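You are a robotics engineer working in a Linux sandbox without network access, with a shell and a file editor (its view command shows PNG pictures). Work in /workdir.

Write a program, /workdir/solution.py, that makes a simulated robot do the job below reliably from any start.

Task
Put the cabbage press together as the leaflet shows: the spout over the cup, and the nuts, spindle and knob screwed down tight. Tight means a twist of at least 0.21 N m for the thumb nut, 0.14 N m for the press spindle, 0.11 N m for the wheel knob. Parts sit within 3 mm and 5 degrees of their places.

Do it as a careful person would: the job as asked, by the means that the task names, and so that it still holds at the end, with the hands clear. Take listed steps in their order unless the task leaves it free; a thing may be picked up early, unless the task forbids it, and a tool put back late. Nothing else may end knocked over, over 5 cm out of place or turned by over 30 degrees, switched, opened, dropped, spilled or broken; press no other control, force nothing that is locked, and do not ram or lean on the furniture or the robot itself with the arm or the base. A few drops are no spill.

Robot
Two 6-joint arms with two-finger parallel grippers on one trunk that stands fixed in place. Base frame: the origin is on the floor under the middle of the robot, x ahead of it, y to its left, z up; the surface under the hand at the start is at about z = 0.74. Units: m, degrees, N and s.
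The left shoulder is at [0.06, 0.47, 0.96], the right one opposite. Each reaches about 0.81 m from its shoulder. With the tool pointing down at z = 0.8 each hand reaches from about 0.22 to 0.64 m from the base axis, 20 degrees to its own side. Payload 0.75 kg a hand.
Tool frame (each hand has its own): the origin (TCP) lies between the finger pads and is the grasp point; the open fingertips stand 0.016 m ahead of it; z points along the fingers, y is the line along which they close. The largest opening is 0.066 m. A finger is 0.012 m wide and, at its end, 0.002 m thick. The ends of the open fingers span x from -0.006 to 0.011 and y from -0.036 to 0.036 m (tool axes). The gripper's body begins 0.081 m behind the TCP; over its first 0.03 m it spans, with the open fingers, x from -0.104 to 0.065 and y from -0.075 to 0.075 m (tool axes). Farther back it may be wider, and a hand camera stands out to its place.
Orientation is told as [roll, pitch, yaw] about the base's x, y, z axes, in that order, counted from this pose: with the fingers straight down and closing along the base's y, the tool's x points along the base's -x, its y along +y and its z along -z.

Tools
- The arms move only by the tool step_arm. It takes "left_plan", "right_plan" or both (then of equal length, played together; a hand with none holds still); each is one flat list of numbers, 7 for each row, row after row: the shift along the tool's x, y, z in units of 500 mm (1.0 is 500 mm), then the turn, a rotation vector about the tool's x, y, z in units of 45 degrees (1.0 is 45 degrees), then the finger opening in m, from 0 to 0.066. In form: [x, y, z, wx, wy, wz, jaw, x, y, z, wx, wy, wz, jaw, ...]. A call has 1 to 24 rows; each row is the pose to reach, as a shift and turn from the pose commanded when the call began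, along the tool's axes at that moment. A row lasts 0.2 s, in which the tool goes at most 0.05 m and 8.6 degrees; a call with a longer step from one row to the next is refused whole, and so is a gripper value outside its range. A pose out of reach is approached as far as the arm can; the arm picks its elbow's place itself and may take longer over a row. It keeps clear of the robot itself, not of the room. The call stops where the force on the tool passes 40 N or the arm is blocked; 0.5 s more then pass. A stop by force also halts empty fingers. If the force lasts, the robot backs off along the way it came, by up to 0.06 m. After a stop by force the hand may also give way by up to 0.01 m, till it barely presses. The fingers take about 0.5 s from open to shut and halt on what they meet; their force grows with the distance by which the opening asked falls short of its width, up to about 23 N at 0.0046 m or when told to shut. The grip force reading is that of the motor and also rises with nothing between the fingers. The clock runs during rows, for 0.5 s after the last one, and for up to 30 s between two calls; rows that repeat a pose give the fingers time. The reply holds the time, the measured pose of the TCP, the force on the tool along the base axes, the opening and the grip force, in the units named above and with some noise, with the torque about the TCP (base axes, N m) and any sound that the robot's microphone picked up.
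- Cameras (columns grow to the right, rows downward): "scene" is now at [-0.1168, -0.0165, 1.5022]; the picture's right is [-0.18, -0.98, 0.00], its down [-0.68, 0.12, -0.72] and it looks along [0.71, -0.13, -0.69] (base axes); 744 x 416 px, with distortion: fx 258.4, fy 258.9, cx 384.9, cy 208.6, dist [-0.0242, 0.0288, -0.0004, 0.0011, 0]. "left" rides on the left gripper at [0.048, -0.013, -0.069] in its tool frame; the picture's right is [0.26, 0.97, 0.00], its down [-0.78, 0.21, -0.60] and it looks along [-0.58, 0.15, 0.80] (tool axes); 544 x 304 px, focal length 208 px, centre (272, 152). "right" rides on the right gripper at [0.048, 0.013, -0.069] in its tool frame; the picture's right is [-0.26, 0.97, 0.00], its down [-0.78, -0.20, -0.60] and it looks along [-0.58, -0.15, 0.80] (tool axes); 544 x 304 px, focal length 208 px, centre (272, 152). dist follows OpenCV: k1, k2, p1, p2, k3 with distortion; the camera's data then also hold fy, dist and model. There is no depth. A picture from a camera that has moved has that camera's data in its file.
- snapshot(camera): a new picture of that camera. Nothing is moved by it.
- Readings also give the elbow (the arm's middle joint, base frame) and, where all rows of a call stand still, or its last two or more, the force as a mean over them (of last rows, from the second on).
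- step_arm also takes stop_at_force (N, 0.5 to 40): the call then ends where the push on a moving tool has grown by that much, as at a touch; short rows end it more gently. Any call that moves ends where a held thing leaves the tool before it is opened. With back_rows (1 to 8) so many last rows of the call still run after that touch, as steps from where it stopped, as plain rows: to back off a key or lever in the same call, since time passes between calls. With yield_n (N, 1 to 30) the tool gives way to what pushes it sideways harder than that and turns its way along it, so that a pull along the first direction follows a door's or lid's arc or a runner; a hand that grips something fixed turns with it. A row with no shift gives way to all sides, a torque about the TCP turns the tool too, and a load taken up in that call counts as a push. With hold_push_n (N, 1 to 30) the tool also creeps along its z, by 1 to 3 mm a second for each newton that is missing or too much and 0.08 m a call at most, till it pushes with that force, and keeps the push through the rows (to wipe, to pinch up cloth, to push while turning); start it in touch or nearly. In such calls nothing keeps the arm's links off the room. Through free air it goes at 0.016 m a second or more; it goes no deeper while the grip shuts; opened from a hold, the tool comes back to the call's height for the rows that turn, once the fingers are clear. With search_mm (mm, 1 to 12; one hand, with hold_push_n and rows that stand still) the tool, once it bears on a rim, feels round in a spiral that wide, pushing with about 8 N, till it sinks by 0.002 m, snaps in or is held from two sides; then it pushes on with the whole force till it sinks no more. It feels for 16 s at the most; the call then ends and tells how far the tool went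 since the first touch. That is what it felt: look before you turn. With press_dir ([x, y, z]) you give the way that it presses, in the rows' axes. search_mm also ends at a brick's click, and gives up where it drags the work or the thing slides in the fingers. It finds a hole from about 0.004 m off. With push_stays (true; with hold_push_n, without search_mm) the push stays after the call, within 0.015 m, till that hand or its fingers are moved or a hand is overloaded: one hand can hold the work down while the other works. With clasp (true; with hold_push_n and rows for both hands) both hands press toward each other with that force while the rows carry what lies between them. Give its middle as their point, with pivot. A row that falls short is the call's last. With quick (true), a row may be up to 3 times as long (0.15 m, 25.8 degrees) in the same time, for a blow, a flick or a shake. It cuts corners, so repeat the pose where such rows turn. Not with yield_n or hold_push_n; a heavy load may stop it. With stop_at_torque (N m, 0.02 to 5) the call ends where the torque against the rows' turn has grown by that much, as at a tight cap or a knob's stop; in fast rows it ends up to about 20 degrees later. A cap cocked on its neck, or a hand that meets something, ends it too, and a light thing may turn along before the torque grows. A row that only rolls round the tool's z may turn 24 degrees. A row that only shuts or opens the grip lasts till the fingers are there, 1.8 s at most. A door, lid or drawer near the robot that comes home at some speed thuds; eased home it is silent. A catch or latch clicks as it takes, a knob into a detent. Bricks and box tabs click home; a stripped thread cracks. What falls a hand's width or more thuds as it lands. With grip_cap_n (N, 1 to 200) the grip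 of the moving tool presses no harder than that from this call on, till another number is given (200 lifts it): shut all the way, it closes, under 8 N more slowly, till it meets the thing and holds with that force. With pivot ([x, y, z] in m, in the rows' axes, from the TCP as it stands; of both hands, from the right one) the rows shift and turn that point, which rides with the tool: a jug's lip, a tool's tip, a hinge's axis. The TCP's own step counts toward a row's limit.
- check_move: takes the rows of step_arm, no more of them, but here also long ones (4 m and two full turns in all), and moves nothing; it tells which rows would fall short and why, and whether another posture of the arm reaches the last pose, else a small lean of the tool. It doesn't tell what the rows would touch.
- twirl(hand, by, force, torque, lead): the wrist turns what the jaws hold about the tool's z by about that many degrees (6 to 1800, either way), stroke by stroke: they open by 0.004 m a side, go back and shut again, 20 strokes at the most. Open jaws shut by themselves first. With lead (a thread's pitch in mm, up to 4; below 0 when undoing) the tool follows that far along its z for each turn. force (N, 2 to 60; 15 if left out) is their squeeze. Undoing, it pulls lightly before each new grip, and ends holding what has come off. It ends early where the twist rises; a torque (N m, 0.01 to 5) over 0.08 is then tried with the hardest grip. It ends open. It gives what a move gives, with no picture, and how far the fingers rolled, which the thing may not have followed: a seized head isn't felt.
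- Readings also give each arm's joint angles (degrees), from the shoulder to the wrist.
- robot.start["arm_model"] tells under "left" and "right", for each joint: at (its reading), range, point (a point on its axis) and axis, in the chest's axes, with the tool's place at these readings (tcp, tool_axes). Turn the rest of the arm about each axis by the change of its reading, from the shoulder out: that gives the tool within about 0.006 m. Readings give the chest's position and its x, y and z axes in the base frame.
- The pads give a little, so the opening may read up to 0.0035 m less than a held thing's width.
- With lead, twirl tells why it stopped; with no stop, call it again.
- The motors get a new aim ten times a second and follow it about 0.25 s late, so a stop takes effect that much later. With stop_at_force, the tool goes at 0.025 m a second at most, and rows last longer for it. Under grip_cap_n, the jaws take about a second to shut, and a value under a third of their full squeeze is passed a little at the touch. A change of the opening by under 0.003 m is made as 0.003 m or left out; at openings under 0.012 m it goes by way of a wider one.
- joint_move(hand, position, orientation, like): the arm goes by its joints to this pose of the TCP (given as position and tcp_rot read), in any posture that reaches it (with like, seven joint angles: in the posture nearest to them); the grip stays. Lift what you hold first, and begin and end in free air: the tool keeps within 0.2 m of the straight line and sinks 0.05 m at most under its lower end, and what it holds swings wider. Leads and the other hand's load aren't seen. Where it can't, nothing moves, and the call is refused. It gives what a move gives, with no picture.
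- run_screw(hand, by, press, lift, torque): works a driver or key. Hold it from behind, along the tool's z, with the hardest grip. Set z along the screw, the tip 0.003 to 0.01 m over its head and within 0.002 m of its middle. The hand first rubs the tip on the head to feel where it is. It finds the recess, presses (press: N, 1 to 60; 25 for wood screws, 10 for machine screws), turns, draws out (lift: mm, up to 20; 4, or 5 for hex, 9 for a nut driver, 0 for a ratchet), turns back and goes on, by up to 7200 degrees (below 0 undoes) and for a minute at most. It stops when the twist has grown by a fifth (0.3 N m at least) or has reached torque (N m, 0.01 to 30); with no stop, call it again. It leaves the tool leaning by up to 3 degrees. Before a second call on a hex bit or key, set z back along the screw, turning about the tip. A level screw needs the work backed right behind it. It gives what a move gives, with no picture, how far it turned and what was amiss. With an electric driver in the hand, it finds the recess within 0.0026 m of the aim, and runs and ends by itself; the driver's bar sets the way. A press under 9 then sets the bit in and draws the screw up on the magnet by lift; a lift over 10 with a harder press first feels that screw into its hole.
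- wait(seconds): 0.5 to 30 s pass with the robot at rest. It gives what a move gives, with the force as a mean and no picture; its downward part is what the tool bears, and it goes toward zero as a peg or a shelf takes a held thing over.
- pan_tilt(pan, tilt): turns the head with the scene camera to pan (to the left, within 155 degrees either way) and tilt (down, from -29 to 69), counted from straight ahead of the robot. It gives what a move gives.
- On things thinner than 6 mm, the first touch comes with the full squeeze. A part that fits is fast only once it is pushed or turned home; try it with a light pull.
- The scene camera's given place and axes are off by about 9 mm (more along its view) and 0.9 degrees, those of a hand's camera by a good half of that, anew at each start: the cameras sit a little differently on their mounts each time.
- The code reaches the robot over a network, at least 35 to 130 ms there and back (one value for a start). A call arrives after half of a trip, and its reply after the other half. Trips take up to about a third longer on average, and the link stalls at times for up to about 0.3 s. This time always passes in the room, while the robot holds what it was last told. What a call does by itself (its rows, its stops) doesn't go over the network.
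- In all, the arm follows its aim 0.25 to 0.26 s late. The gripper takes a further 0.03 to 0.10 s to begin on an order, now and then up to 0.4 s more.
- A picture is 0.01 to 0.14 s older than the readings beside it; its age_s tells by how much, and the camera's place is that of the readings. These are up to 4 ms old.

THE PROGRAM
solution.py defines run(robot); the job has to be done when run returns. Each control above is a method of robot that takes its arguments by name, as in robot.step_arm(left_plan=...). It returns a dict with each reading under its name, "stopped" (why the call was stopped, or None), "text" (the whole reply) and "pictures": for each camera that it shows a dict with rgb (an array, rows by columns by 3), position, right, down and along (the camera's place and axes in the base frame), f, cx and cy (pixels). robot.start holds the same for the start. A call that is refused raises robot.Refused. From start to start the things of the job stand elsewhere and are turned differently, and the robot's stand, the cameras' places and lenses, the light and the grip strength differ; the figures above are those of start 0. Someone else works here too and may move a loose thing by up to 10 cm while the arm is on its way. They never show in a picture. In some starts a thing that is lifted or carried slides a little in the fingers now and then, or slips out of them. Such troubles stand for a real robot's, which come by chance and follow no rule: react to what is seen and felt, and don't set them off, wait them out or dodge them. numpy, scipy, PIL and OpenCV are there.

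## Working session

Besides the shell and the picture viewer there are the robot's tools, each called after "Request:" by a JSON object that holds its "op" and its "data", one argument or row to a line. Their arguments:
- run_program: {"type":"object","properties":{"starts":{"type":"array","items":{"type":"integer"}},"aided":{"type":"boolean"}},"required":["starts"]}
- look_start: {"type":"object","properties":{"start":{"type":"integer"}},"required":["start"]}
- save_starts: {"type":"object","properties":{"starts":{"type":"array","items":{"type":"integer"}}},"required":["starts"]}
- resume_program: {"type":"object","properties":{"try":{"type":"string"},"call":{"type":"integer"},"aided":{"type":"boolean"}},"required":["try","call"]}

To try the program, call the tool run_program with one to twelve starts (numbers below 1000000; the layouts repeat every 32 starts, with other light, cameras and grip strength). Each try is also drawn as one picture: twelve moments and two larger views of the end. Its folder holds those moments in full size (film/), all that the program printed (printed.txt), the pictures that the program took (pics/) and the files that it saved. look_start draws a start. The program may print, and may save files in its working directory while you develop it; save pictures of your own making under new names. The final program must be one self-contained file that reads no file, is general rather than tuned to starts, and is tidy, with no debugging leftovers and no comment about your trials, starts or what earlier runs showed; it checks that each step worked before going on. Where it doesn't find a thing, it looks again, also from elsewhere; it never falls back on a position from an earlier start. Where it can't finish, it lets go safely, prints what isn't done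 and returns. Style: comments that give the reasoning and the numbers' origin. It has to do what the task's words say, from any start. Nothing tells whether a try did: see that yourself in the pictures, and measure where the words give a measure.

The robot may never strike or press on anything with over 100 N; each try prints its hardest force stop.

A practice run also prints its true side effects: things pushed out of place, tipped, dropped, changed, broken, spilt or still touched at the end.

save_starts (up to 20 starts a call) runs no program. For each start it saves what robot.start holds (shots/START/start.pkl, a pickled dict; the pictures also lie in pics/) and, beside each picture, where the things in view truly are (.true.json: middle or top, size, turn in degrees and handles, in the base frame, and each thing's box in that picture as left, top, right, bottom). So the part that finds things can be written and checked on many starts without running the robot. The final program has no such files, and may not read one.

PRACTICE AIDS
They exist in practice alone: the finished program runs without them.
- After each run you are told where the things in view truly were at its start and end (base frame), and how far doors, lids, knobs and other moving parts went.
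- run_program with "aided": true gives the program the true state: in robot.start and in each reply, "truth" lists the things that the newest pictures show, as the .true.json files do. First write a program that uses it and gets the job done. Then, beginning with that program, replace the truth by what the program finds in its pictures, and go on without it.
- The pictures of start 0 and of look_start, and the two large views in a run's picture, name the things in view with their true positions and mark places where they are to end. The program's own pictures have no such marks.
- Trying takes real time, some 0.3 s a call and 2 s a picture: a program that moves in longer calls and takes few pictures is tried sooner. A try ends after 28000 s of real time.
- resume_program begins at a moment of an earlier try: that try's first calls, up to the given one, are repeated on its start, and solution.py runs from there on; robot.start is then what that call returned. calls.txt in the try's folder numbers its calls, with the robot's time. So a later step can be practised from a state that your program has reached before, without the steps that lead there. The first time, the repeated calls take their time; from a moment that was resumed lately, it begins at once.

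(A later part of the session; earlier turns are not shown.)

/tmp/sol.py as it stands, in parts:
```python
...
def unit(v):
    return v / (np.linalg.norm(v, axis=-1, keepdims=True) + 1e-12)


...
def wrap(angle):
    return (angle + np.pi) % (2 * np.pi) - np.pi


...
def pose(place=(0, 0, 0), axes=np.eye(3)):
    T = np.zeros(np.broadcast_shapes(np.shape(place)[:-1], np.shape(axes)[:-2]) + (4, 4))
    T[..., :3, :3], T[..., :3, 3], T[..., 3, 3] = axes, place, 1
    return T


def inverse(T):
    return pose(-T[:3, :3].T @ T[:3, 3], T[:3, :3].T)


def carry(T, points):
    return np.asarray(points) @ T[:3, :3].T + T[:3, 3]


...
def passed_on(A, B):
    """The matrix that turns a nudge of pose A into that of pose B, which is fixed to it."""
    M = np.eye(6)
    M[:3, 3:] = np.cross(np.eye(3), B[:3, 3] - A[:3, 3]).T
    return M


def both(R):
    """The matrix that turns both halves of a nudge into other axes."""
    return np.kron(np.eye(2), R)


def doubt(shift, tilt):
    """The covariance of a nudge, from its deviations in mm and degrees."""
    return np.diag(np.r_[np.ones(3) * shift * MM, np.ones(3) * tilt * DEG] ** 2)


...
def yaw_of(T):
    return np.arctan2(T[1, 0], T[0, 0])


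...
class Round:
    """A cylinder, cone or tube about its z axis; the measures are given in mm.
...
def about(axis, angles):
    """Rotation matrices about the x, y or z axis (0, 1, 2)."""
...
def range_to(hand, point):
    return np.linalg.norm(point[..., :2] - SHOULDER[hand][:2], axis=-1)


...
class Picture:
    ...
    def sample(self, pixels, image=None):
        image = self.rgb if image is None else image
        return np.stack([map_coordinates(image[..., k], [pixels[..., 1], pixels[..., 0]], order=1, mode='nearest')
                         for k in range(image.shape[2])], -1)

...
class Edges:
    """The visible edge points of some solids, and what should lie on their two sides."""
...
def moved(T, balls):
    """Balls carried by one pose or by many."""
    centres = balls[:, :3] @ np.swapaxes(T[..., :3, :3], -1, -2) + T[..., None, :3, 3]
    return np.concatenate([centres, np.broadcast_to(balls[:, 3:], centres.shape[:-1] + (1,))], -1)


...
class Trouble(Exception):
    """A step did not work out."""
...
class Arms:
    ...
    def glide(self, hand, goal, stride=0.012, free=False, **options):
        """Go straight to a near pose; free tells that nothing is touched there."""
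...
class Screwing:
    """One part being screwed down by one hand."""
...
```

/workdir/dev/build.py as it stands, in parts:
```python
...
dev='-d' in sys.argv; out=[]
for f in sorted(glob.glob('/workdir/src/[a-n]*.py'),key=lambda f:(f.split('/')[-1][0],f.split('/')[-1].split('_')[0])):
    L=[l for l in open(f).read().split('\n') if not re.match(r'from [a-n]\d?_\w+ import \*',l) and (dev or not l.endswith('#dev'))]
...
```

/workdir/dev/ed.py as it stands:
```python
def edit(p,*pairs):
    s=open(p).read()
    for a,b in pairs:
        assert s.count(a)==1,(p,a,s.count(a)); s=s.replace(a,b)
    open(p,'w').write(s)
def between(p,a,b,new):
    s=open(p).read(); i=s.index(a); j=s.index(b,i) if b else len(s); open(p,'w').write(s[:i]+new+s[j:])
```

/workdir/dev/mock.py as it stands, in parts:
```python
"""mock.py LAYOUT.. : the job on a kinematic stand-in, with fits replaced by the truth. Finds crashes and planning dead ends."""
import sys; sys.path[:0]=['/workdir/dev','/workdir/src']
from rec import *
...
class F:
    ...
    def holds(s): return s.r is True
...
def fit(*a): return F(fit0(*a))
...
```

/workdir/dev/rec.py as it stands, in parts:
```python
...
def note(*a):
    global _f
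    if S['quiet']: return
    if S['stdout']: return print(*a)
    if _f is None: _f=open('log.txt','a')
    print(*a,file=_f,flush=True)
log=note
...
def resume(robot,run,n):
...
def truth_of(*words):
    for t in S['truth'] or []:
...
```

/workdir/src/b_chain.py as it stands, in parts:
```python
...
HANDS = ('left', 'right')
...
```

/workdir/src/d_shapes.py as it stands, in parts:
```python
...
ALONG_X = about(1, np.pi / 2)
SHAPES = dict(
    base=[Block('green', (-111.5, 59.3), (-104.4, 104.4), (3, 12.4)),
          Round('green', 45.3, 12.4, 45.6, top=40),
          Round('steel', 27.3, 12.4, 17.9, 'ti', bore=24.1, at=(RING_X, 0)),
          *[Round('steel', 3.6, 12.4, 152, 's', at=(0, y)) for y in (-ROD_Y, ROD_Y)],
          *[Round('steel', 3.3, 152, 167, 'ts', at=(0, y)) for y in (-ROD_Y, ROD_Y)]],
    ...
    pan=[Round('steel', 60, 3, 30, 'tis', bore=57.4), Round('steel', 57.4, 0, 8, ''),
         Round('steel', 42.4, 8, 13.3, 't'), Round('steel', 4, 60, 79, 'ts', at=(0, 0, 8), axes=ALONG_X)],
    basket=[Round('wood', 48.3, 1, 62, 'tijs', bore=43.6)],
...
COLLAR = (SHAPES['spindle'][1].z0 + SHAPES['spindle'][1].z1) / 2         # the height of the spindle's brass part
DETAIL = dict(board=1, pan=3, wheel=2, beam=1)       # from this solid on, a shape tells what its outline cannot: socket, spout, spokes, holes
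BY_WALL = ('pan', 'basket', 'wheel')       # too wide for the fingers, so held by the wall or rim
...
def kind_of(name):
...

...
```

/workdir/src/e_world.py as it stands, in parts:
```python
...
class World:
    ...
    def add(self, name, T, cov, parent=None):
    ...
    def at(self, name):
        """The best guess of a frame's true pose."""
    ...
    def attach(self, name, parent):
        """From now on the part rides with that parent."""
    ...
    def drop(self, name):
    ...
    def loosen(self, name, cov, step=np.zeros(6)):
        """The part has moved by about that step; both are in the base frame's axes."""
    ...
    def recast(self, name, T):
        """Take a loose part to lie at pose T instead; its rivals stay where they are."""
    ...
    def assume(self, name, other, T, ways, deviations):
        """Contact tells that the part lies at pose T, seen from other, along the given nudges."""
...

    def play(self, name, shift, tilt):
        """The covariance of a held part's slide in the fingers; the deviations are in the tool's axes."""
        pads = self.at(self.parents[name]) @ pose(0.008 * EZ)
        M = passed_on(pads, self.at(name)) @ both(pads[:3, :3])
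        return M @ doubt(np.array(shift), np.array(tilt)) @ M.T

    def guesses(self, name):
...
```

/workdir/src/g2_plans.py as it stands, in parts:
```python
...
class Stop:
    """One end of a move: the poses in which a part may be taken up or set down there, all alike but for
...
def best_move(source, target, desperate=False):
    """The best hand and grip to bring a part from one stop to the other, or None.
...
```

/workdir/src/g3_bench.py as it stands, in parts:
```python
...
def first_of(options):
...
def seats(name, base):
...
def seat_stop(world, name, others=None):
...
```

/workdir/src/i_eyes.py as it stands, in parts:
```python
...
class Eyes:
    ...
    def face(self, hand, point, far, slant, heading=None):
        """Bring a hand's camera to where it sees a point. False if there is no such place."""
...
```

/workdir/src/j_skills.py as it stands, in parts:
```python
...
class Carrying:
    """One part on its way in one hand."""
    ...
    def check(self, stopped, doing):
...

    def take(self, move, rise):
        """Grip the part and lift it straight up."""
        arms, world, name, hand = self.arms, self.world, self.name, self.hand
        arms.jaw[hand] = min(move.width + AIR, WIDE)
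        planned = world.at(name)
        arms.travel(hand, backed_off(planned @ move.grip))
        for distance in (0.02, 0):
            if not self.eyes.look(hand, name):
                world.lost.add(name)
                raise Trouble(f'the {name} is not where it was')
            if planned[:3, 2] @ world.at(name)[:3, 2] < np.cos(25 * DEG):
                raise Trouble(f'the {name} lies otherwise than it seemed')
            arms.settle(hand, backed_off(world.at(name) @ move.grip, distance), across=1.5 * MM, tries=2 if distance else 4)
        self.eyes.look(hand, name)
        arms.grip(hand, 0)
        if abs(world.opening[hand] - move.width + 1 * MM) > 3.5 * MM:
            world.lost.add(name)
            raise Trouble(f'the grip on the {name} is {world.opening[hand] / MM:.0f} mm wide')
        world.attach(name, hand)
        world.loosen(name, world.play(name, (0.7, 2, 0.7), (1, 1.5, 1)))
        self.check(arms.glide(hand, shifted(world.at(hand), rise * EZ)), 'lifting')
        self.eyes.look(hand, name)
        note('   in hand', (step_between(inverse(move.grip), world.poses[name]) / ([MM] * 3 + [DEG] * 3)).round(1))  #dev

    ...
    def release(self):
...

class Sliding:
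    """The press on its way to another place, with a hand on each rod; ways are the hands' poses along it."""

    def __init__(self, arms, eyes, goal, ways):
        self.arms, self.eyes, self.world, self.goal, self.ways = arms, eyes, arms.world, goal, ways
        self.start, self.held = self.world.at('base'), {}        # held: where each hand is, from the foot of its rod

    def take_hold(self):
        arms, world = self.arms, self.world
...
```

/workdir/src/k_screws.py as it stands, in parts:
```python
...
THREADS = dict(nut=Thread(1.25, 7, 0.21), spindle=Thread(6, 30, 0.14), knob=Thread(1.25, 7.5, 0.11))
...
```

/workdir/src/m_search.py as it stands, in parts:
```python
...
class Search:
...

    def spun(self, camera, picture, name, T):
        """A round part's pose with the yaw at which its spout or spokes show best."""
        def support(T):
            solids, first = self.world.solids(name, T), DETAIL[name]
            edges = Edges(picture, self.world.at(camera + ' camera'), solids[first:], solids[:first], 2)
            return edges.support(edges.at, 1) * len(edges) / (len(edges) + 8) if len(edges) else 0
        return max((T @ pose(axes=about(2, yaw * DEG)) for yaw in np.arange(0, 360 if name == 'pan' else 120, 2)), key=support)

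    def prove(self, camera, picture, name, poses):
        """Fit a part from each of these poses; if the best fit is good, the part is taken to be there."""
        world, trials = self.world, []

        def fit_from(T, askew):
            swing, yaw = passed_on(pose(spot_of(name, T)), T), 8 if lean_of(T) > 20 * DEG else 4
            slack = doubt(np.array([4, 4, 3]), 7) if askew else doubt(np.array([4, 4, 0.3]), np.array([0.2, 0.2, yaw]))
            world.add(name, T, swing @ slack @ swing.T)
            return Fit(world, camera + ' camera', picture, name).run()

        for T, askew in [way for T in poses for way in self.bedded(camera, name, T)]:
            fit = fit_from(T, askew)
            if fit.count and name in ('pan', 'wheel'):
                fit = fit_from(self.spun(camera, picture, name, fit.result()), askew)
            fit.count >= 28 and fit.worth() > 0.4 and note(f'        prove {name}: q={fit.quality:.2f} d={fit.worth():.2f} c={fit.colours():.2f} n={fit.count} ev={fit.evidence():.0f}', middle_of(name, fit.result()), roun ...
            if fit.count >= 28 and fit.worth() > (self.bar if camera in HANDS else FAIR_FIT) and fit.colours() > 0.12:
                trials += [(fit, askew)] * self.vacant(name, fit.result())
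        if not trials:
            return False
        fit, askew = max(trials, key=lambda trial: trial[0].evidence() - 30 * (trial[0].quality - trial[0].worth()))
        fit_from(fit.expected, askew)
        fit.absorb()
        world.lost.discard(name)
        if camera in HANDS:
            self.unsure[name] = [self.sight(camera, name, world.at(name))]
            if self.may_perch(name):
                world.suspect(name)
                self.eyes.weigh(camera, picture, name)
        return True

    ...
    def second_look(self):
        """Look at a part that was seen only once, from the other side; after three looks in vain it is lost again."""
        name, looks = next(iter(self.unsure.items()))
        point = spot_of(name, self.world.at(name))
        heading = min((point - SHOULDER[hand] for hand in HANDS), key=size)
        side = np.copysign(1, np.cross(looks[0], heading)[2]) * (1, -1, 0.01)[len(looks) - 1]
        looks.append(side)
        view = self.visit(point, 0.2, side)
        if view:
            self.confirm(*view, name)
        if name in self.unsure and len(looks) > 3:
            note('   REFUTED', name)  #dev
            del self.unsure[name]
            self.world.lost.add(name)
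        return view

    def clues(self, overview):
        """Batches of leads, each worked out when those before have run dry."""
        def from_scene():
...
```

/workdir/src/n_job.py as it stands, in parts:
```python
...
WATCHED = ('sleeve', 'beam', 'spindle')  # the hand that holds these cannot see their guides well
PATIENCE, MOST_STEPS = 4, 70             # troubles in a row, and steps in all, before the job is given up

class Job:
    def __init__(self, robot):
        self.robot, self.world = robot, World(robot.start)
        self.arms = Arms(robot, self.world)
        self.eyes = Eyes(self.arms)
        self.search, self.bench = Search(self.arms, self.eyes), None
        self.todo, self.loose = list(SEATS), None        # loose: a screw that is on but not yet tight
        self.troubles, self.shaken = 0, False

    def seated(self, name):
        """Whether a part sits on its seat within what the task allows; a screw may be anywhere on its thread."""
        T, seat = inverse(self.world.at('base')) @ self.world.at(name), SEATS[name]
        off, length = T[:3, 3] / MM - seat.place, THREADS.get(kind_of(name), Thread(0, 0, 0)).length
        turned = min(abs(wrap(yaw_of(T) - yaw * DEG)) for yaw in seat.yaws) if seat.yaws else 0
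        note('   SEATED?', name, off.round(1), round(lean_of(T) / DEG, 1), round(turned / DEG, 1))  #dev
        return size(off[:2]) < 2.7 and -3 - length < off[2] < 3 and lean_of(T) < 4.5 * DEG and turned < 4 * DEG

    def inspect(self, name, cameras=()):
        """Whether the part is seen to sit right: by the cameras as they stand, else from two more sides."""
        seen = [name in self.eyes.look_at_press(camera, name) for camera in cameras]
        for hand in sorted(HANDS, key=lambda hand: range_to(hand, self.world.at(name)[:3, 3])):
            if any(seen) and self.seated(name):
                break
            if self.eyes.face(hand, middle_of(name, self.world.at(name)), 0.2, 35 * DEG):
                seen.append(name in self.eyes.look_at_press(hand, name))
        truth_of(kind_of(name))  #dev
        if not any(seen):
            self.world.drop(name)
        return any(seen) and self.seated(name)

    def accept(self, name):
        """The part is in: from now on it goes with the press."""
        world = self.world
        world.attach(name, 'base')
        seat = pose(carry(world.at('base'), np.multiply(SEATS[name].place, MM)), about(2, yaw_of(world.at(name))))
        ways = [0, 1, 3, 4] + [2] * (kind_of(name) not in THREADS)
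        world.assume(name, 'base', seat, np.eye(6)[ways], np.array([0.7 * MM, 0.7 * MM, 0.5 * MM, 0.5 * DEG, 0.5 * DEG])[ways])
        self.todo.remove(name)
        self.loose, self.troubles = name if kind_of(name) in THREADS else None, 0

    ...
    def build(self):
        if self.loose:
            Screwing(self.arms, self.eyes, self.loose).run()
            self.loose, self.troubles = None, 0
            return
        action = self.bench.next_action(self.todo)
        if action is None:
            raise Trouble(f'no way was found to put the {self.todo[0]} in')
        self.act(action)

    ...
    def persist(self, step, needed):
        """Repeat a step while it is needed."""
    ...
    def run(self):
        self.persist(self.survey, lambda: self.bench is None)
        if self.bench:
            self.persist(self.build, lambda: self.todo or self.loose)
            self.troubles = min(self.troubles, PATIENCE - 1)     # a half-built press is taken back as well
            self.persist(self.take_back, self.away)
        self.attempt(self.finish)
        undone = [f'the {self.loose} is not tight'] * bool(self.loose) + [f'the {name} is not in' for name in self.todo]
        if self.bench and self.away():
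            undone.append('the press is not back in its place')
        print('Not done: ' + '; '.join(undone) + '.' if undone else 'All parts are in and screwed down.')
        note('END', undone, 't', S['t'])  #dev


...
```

```bash
cd /workdir/dev; cat > /tmp/e1.py <<'E'
import sys; sys.path.insert(0,'/workdir/dev')
from ed import *
S='/workdir/src/'
edit(S+'d_shapes.py',
 ("Round('steel', 4, 60, 79, 'ts', at=(0, 0, 8), axes=ALONG_X)],","Round('steel', 5.1, 60, 80, 'tis', bore=3.4, at=(0, 0, 12.7), axes=ALONG_X)],"),
 ("DETAIL = dict(","MOUTH = carry(SHAPES['pan'][3].frame, SHAPES['pan'][3].z1 * EZ)          # the middle of the spout's end, in m\nDETAIL = dict("))
edit(S+'e_world.py',
 ('''    def play(self, name, shift, tilt):
        """The covariance of a held part's slide in the fingers; the deviations are in the tool's axes."""
        pads = self.at(self.parents[name]) @ pose(0.008 * EZ)
        M = passed_on(pads, self.at(name)) @ both(pads[:3, :3])
        return M @ doubt(np.array(shift), np.array(tilt)) @ M.T
''','''    def play(self, name, shift, tilt, spin=0):
        """The covariance of a held part's slide in the fingers; the deviations are in the tool's axes, but spin is about the vertical."""
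        pads = self.at(self.parents[name]) @ pose(0.008 * EZ)
        M, R = passed_on(pads, self.at(name)), both(pads[:3, :3])
        return M @ (R @ doubt(np.array(shift), np.array(tilt)) @ R.T + doubt(0, spin * EZ)) @ M.T
'''))
open(S+'i_eyes.py','a').write('''
    def spun(self, camera, picture, name, T):
        """A round part's pose with the yaw at which its spout or spokes show best."""
        def support(T):
            solids, first = self.world.solids(name, T), DETAIL[name]
            edges = Edges(picture, self.world.at(camera + ' camera'), solids[first:], solids[:first], 2)
            return edges.support(edges.at, 1) * len(edges) / (len(edges) + 8) if len(edges) else 0
        return max((T @ pose(axes=about(2, yaw * DEG)) for yaw in np.arange(0, 360 if name == 'pan' else 120, 2)), key=support)

    def find_mouth(self, hand):
        """Measure the pan's yaw from the front. The spout's flanks mirror the room, but its mouth is a black spot in a bright ring."""
        world, T = self.world, self.world.at('pan')
        if not self.face(hand, carry(T, MOUTH), 0.15, 55 * DEG, yaw_of(T) + np.pi):
            return False
        picture = self.picture(hand)
        if not [self.fit(hand, picture, name) for name in ('base', 'cup', 'pan')][-1].holds():
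            return False
        yaws, lifts = (a.ravel() for a in np.meshgrid(np.arange(-30, 30.1, 0.25) * DEG, (-MM, 0, MM)))
        trials, ring = world.at('pan') @ pose(np.outer(lifts, EZ), about(2, yaws)), about(0, np.arange(0, 360, 30) * DEG) @ EY
        spots = np.c_[MOUTH + np.vstack([2 * MM * ring, 4.5 * MM * ring]), np.zeros(24)]
        pixels = picture.pixels(moved(inverse(world.at(hand + ' camera')) @ trials, spots)[..., :3])
        light = np.log(picture.sample(pixels).mean(-1) + 0.06)
        contrast = np.percentile(light[:, 12:], 30, axis=1) - light[:, :12].mean(1)
        note('   MOUTH', round(yaws[contrast.argmax()] / DEG, 1), 'contrast', round(contrast.max(), 2), 'second', round(contrast[np.abs(yaws - yaws[contrast.argmax()]) > 5 * DEG].max(), 2), 'from', (carry(inverse(T), world.at(hand + ' camera')[:3, 3]) - MOUTH).round(2))  #dev
        if contrast.max() < 0.6:         # close up, the mouth has well over 1
            return False
        world.loosen('pan', doubt(0, 30 * EZ))
        world.assume('pan', hand + ' camera', trials[contrast.argmax()], np.eye(6)[5], [0.5 * DEG])
        return True
''')
between(S+'m_search.py',"    def spun(self, camera, picture, name, T):","    def prove(","")
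edit(S+'m_search.py',("fit_from(self.spun(","fit_from(self.eyes.spun("))
edit(S+'j_skills.py',
 ('''    def take(self, move, rise):
        """Grip the part and lift it straight up."""
''','''    def grasp(self, move):
'''),
 ('''                world.lost.add(name)
                raise Trouble(f'the {name} is not where it was')''','''                world.drop(name)
                raise Trouble(f'the {name} is not where it was')'''),
 ('''            world.lost.add(name)
            raise Trouble(f'the grip on the {name} is {world.opening[hand] / MM:.0f} mm wide')
        world.attach(name, hand)
        world.loosen(name, world.play(name, (0.7, 2, 0.7), (1, 1.5, 1)))
''','''            world.drop(name)
            raise Trouble(f'the grip on the {name} is {world.opening[hand] / MM:.0f} mm wide')

    def take(self, move, rise):
        """Grip the part and lift it straight up. A curved wall turns till it lies square between the pads."""
        arms, world, name, hand = self.arms, self.world, self.name, self.hand
        self.grasp(move)
        world.attach(name, hand)
        world.loosen(name, world.play(name, (0.7, 2, 0.7), (1, 1.5, 1), 4 * (kind_of(name) in BY_WALL)))
'''),
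 ('''class Sliding:''','''class Aiming:
    """The pan, which turns freely on the pedestal, is turned there till its spout points at the cup."""

    def __init__(self, arms, eyes, name):
        self.arms, self.eyes, self.world, self.name = arms, eyes, arms.world, name

    def measure(self):
        """By what angle the pan has yet to be turned."""
        world, name = self.world, self.name
        hands = sorted(HANDS, key=lambda hand: range_to(hand, world.at(name)[:3, 3]))
        if not any(self.eyes.find_mouth(hand) for hand in hands):
            if any(self.eyes.face(hand := other, world.at(name)[:3, 3], 0.22, 15 * DEG) for other in hands):
                world.recast(name, self.eyes.spun(hand, self.eyes.picture(hand), name, world.at(name)))
            raise Trouble('the spout does not show where it should')
        note('   SPOUT', round(wrap(yaw_of(seats(name, world.at('base'))[0]) - yaw_of(world.at(name))) / DEG, 1)); truth_of('pan', 'base')  #dev
        return wrap(yaw_of(seats(name, world.at('base'))[0]) - yaw_of(world.at(name)))

    def turn(self, angle):
        """Grip the wall and lead it about the pan's axis."""
        arms, world, name = self.arms, self.world, self.name
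        move = best_move(Stop(world, name, world.at(name)), seat_stop(world, name))
        if move is None:
            raise Trouble(f'no hand gets at the {name} to turn it')
        carrying, hand = Carrying(arms, self.eyes, name, move.hand), move.hand
        carrying.grasp(move)
        axis, start = pose(world.at(name)[:3, 3]), world.at(hand)
        goal = axis @ pose(axes=about(2, angle)) @ inverse(axis) @ start
        along = unit((goal - start)[:3, 3])
        for _ in range(3):
            short = (goal - world.at(hand))[:3, 3] @ along
            note('   TURN', round(angle / DEG, 1), 'short', round(short / MM, 1))  #dev
            if short < 0.8 * MM:
                break
            carrying.check(arms.glide(hand, goal, 0.003), 'turning')
        world.loosen(name, doubt(0, 3 * EZ), angle * np.eye(6)[5])
        carrying.release()

    def run(self):
        angle = self.measure()
        for _ in range(4):
            if abs(angle) > 2 * DEG:
                self.turn(angle)
                angle = self.measure()
        if abs(angle) > 4 * DEG:
            raise Trouble('the spout does not point at the cup')


class Sliding:'''))
edit(S+'n_job.py',
 ("# loose: a screw that is on but not yet tight","# loose: a part that is on but has yet to be turned home"),
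 ("PATIENCE, MOST_STEPS","TURNED = dict(dict.fromkeys(THREADS, Screwing), pan=Aiming)\nPATIENCE, MOST_STEPS"),
 ('''"""Whether a part sits on its seat within what the task allows; a screw may be anywhere on its thread."""''','''"""Whether a part sits on its seat within what the task allows, but for the turn that is still to come."""'''),
 ("turned < 4 * DEG","turned < 20 * DEG"),
 ('''        world = self.world
        world.attach(name, 'base')
''','''        world = self.world
        world.attach(name, 'base')
'''),
 ("name if kind_of(name) in THREADS else None, 0","name if kind_of(name) in TURNED else None, 0"),
 ('''            Screwing(self.arms, self.eyes, self.loose).run()
''','''            TURNED[kind_of(self.loose)](self.arms, self.eyes, self.loose).run()
            self.world.attach(self.loose, 'base')
'''),
 ("is not tight'] *","is not turned home'] *"))
E
python3 /tmp/e1.py; cat stub.py; grep -n "====" ../runs/059_start217/log.txt | head -5; cat mock.py | head -80
```

```text
import sys; sys.path[:0]=['/workdir/dev','/workdir/src']
from rec import *
from n_job import *
1:==== ['cup'] None after call 0 t=0.0 cpu=1
345:==== ['cup'] None after call 77 t=169.8 cpu=74
408:==== ['pan'] None after call 102 t=215.4 cpu=86
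490:==== ['basket'] None after call 132 t=264.4 cpu=105
532:==== ['basket'] None after call 150 t=290.6 cpu=113
"""mock.py LAYOUT.. : the job on a kinematic stand-in, with fits replaced by the truth. Finds crashes and planning dead ends."""
import sys; sys.path[:0]=['/workdir/dev','/workdir/src']
from rec import *
import n_job,i_eyes,m_search
from n_job import *
import dry,lay,traceback,json
class Refused(Exception): pass
def layout(s,w):
    f=f'/workdir/dev/layouts/{s%32}.pkl'
    if os.path.exists(f):
        P,front=pickle.load(open(f,'rb'))
        for n,T in P.items(): w.add(n,T,doubt(1,1))
        return front
    dry.fill(w,dry.merged(lay.things(s)),spin=np.random.default_rng(s).uniform(0,6.28)); b=w.at('base')[:3,3]; w.add('leaflet',standing(b[0]+.165,b[1]),doubt(1,1)); return b[0]-.25
def rest(n,T):
    k=kind_of(n); m=middle_of(n,T)*[1,1,0]
    if lean_of(T)<.6 or k not in ON_SIDE: return standing(*T[:2,3],yaw_of(T))
    return shifted(lying(k,180) if lean_of(T)>2.5 else lying(k,ON_SIDE[k],np.degrees(np.arctan2(T[1,2],T[0,2]))),m)
class Robot:
    Refused=Refused
    def __init__(s,n):
        s.start=pickle.load(open(f'/workdir/shots/{n%32}/start.pkl','rb')); w=World(s.start); s.front=layout(n,w); s.T={k:w.at(k) for k in w.parts()}
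        s.q={h:w.joints[h].copy() for h in HANDS}; s.cmd={h:tool_at(h,s.q[h]+sag(h,s.q[h],0)) for h in HANDS}; s.open=dict.fromkeys(HANDS,.066); s.held=dict.fromkeys(HANDS); s.on=set(); s.t=0; s.M=dict.fromkeys(HANDS,0.); s.wind={}; s.worst=(1,''); s.events=[]
    def reading(s,stopped=None):
        r=dict(time_s=round(s.t,1),stopped=stopped,text=stopped or '')
        for h in HANDS:
            T=tool_at(h,s.q[h]); r[h+'_position']=T[:3,3]; r[h+'_tcp_rot']=Rotation.from_matrix(T[:3,:3]@FINGERS_DOWN).as_euler('xyz',degrees=True)
            r.update({h+'_ft_force':[0,0,0],h+'_moment':[0,0,s.M[h]],h+'_gripper_width':s.open[h],h+'_gripper_force':33 if s.held[h] else 0,h+'_joint angles':[0]*7})
        return r
    def seat(s,n): return s.T['base']@pose(np.multiply(SEATS[n].place,MM))
    def go(s,h,T):
        c,sp=joints_for(h,T); q=s.q[h]; A=tool_at(h,q)
        if joints_for(h,T)[0][4]<5*DEG: print('wrist straight')
        n=s.held[h][0] if s.held[h] else None
        for _ in range(3):
            g=sag(h,q,WEIGHT.get(kind_of(n or 'x'),0)); f=FRICTION+LOADED_FRICTION*abs(g); q=np.clip(s.q[h],c-g-f,c-g+f)
        d=q[5]-s.q[h][5]; s.q[h]=q; B=tool_at(h,q)
        if n and n!='base':
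            if n in s.on and kind_of(n) in THREADS:
                th=THREADS[kind_of(n)]; z=s.T[n][2,3]-d/2/np.pi*th.pitch*MM; lo=s.seat(n)[2,3]-th.length*MM
                s.wind[n]=s.wind.get(n,0)+max(lo-z,0)/MM/th.pitch*360; s.T[n][2,3]=max(z,lo); s.M[h]=.14+min(.45,.026*s.wind[n])
            else:
                s.T[n]=B@s.held[h][1]; near=size((s.T[n]-s.seat(n))[:2,3])<6*MM; lo=s.seat(n)[2,3] if near else rest(n,s.T[n])[2,3]-(0.004 if n=='spindle' else 0)
                if s.T[n][2,3]<lo and B[2,3]<A[2,3]+1e-4:
                    B=shifted(B,(lo-s.T[n][2,3])*EZ); s.q[h]=joints_for(h,B)[0]; s.T[n]=B@s.held[h][1]
    def jaw(s,h,j):
        T=tool_at(h,s.q[h])
        if s.held[h] and j>s.open[h]:
            n=s.held[h][0]; s.held[h]=None
            if n!='base' and n not in s.on:
                if size((s.T[n]-s.seat(n))[:2,3])<3*MM: s.T[n]=pose(s.seat(n)[:3,3],about(2,yaw_of(s.T[n]))); s.on.add(n)
                else: s.T[n]=rest(n,s.T[n])
        if not s.held[h]:
            if j<s.open[h]:
                ys=np.linspace(-s.open[h]/2,s.open[h]/2,133)
                for z in (.008,.011) if not any("nut" in n and lean_of(U)>2 and size((U-T)[:3,3])<.04 for n,U in s.T.items()) else (.013,):
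                  for x in (0,.002,-.002):
                    P=carry(T,np.c_[0*ys+x,ys,0*ys+z])
                    for n,U in s.T.items():
                        if s.held[h]: break
                        ins=np.min([so.distance(carry(inverse(U@so.frame),P)) for so in SHAPES[kind_of(n)]],0)<0
                        if n=='base': ins=np.min([so.distance(carry(inverse(U@so.frame),carry(T,np.c_[0*ys+x,ys,0*ys+z-.006]))) for so in SHAPES['base']],0)<0
                        if ins.any() and np.ptp(ys[ins])>j:
                            post=abs(carry(inverse(s.T['base']),T[:3,3])[2]-.07)<.04 and (n=='base' or 'sleeve' in n and n in s.on)
                            s.open[h]=np.ptp(ys[ins])+.0003; s.held[h]=('base',T[:3,3]-post_of(h,s.T['base'])) if post else (n,inverse(T)@U)
                            if n in s.on and kind_of(n) not in THREADS and not post: s.on.remove(n)
            if not s.held[h]: s.open[h]=j
    def step_arm(s,left_plan=None,right_plan=None,**o):
        plans={h:np.reshape(p,(-1,7)) for h,p in (('left',left_plan),('right',right_plan)) if p is not None}; c0=dict(s.cmd); s.t+=.7
        for h,p in plans.items():
            assert len(p)<=24; Ts=[np.eye(4)]+[pose(r[:3]*.5,turn(r[3:6]*45*DEG)) for r in p]
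            for A,B in zip(Ts,Ts[1:]):
                d=step_between(A,B)
                if size(d[:3])>.0501 or size(d[3:])>(24 if size(d[:3])<.001 else 8.61)*DEG: raise Refused(f'row too long {d}')
        for k in range(len(next(iter(plans.values())))):
            s.t+=.2
            for h,p in plans.items():
                r=p[k]; s.cmd[h]=c0[h]@pose(r[:3]*.5,turn(r[3:6]*45*DEG)); s.go(h,s.cmd[h]); s.jaw(h,r[6])
                if not s.held[h] or k%2==0:
                    g=Room(None,h,{n:T for n,T in s.T.items() if not(s.held[h] and (n==s.held[h][0] or s.held[h][0]=='base' and n in s.on))}).gaps(arm_cloud(h,s.q[h],s.open[h]))
```

```bash
cd /workdir/dev; cat > /tmp/e1.py <<'E'
import sys; sys.path.insert(0,'/workdir/dev')
from ed import *
S='/workdir/src/'
edit(S+'j_skills.py',
 ('''            if any(self.eyes.face(hand := other, world.at(name)[:3, 3], 0.22, 15 * DEG) for other in hands):
''','''            hand = first_of(hand for hand in hands if self.eyes.face(hand, world.at(name)[:3, 3], 0.22, 15 * DEG))
            if hand:
'''))
E
python3 /tmp/e1.py; cat > ../solution.py <<'E'
import sys; sys.path[:0]=['/workdir/dev','/workdir/src']
from rec import *
from n_job import *
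def run(robot):
    job=resume(robot,'059_start217',132); job.loose='pan'; job.persist(job.build,lambda: job.loose)
E
for s in 220 221 225 226; do grep -n "====" ../runs/059_start$s/log.txt | grep basket | head -1; done
```

```text
394:==== ['basket'] None after call 119 t=265.5 cpu=125
517:==== ['basket'] None after call 130 t=292.6 cpu=122
488:==== ['basket'] None after call 131 t=326.4 cpu=167
414:==== ['basket'] None after call 111 t=228.6 cpu=97
```

Request:
{"op": "resume_program", "data": {
  "try": "059_start217",
  "call": 132,
  "aided": true
}}

```text
start 217: the program ran to its end; ended at 310 s after 30 calls; force stops 0; side effects: none; picture: runs/060_start217/film.png
truly, at the start (base frame, m): juice cup middle [0.35, 0.362, 0.753], turned 48.0 degrees; juice pan middle [0.379, 0.176, 0.755], turned -70.0 degrees; slatted press basket middle [0.545, 0.159, 0.771], turned -170.0 degrees; press plunger middle [0.309, -0.217, 0.772], turned 56.0 degrees; column sleeve middle [0.534, -0.193, 0.812], turned -81.0 degrees; column sleeve middle [0.543, -0.248, 0.812], turned -81.0 degrees; cross beam middle [0.431, -0.302, 0.748], turned -74.0 degrees; hand wheel middle [0.307, -0.403, 0.747], turned 107.0 degrees; thumb nut middle [0.337, 0.057, 0.747], turned 142.0 degrees; thumb nut middle [0.278, -0.125, 0.747], turned -19.0 degrees; press spindle middle [0.631, -0.335, 0.754], turned 73.0 degrees; wheel knob middle [0.584, 0.312, 0.751], turned -115.0 degrees; press base middle [0.469, -0.04, 0.823], turned -90.0 degrees; peg board middle [0.543, -0.253, 0.758], turned -81.0 degrees
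truly, at the end (base frame, m): juice cup middle [0.417, -0.041, 0.767], turned -132.0 degrees; juice pan middle [0.485, -0.04, 0.795], turned -89.0 degrees; slatted press basket middle [0.545, 0.159, 0.771], turned -170.0 degrees; press plunger middle [0.309, -0.217, 0.772], turned 56.0 degrees; column sleeve middle [0.534, -0.193, 0.812], turned -81.0 degrees; column sleeve middle [0.543, -0.248, 0.812], turned -81.0 degrees; cross beam middle [0.431, -0.302, 0.748], turned -74.0 degrees; hand wheel middle [0.307, -0.403, 0.747], turned 107.0 degrees; thumb nut middle [0.337, 0.057, 0.747], turned 142.0 degrees; thumb nut middle [0.278, -0.125, 0.747], turned -19.0 degrees; press spindle middle [0.631, -0.335, 0.754], turned 73.0 degrees; wheel knob middle [0.584, 0.312, 0.751], turned -115.0 degrees; press base middle [0.469, -0.04, 0.823], turned -90.0 degrees; peg board middle [0.543, -0.253, 0.758], turned -81.0 degrees; purple pot lid middle [0.397, 0.505, 0.755], turned -90.0 degrees; blue pot lid middle [0.31, 0.555, 0.755], turned -90.0 degrees
```

```bash
cd /workdir; grep -v "fit \|settle" runs/060_start217/log.txt | cut -c1-170; cd dev; python3 show.py 060 $(grep -B6 MOUTH ../runs/060_start217/log.txt | grep -o "#[0-9]* picture" | tr -dc '0-9\n') -r
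```

```text
resumed 059_start217 132 time 264.4
==== ['basket'] pan after call 132 t=0.0 cpu=1
travel left [0.29 0.4  1.06] spare 2.0 rows 17
      #133 t=269.9  L n=24 p=[ 300.6  390.5 1060. ] F=[5.1, -2.7, 3.0] w=16.8/0.1   
      #134 t=270.6  L n=1 p=[ 287.6  401.7 1058.3] F=[5.5, -2.3, 3.2] w=16.8/0.0   
travel right [ 0.355 -0.051  0.874] spare 20.0 rows 14
      #135 t=274.8  R n=18 p=[353.9 -52.2 872. ] F=[-2.3, -7.6, 2.7] w=66.0/0.0   
      #136 picture right
   MOUTH 7.3 contrast 0.85 second 0.28 from [0.14 0.05 0.11]
   SPOUT -9.6
        TRUTH juice pan [0.485, -0.042, 0.795] yaw -80.0 tilt 0 [0.78, 0.81] 
        TRUTH press base [0.469, -0.04, 0.823] yaw -90.0 tilt 0 [0.74, 0.907] 
travel right [ 0.44  -0.038  0.849] spare 6.1 rows 8
      #137 t=278.5  R n=13 p=[439.3 -37.5 849.2] F=[-10.1, -9.8, 0.8] w=16.6/0.1   
      #138 picture right
      #139 t=280.1  R n=2 p=[439.5 -36.7 829.7] F=[0.8, 1.3, 2.5] w=16.6/0.0   
      #140 picture right
      #141 t=281.2  R n=2 p=[440.5 -35.7 808.1] F=[0.2, -1.2, 3.2] w=16.6/0.1   
      #142 picture right
      #143 t=282.3  R n=1 p=[440.5 -33.4 808. ] F=[1.3, 0.5, 2.3] w=1.4/33.1   
   TURN -9.6 short 9.8
      #144 t=283.6  R n=4 p=[442.8 -23.  808.2] F=[-9.8, -11.4, 0.9] w=1.4/33.4   
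   TURN -9.6 short -0.9
      #145 t=284.4  R n=1 p=[442.8 -22.5 807.7] F=[7.6, 7.5, 2.7] w=1.4/33.0   
      #146 t=286.2  R n=1 p=[442.6 -22.6 807.5] F=[-0.4, 1.9, 0.3] w=16.3/0.1   
      #147 t=287.5  R n=4 p=[441.7 -25.  842.8] F=[0.0, 1.2, -5.4] w=16.3/0.0   
travel right [ 0.38  -0.025  0.855] spare 2.0 rows 12
      #148 t=291.4  R n=16 p=[379.5 -24.  854. ] F=[0.3, 1.5, 2.8] w=16.3/0.2   
      #149 picture right
   MOUTH -0.2 contrast 0.92 second 0.1 from [0.12 0.   0.09]
   SPOUT 3.1
        TRUTH juice pan [0.485, -0.039, 0.795] yaw -94.0 tilt 0 [0.78, 0.81] 
        TRUTH press base [0.469, -0.04, 0.823] yaw -90.0 tilt 0 [0.74, 0.907] 
travel right [ 0.441 -0.051  0.849] spare 4.8 rows 15
      #150 t=297.0  R n=22 p=[440.5 -50.3 848. ] F=[0.3, 0.7, 2.8] w=16.3/0.1   
      #151 picture right
      #152 t=298.5  R n=2 p=[440.  -50.5 829.8] F=[0.5, 1.2, 2.8] w=16.3/0.0   
      #153 picture right
      #154 t=299.6  R n=2 p=[440.7 -50.5 809.6] F=[0.9, 1.7, 3.1] w=16.3/0.1   
      #155 picture right
      #156 t=300.6  R n=1 p=[441.3 -51.2 808.5] F=[-0.7, -0.3, 4.9] w=1.8/33.0   
   TURN 3.1 short 3.2
      #157 t=301.6  R n=2 p=[442.1 -54.2 808.4] F=[10.2, 13.6, -0.1] w=1.8/32.9   
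   TURN 3.1 short 0.1
      #158 t=302.4  R n=1 p=[442.2 -54.2 808.5] F=[-5.1, -5.6, 0.0] w=1.8/33.5   
      #159 t=303.7  R n=1 p=[441.4 -55.3 808.9] F=[-6.9, -7.3, -0.2] w=16.8/0.1   
      #160 t=305.1  R n=4 p=[441.6 -55.5 843.2] F=[1.6, 1.9, -5.2] w=16.8/0.2   
travel right [ 0.379 -0.024  0.855] spare 2.0 rows 16
      #161 t=310.3  R n=23 p=[380.1 -25.4 854.7] F=[1.4, 0.6, 2.9] w=16.8/0.1   
      #162 picture right
   MOUTH 0.0 contrast 0.78 second 0.12 from [0.12 0.01 0.09]
   SPOUT -0.7
        TRUTH juice pan [0.485, -0.04, 0.795] yaw -89.0 tilt 0 [0.78, 0.81] 
        TRUTH press base [0.469, -0.04, 0.823] yaw -90.0 tilt 0 [0.74, 0.907] 
```

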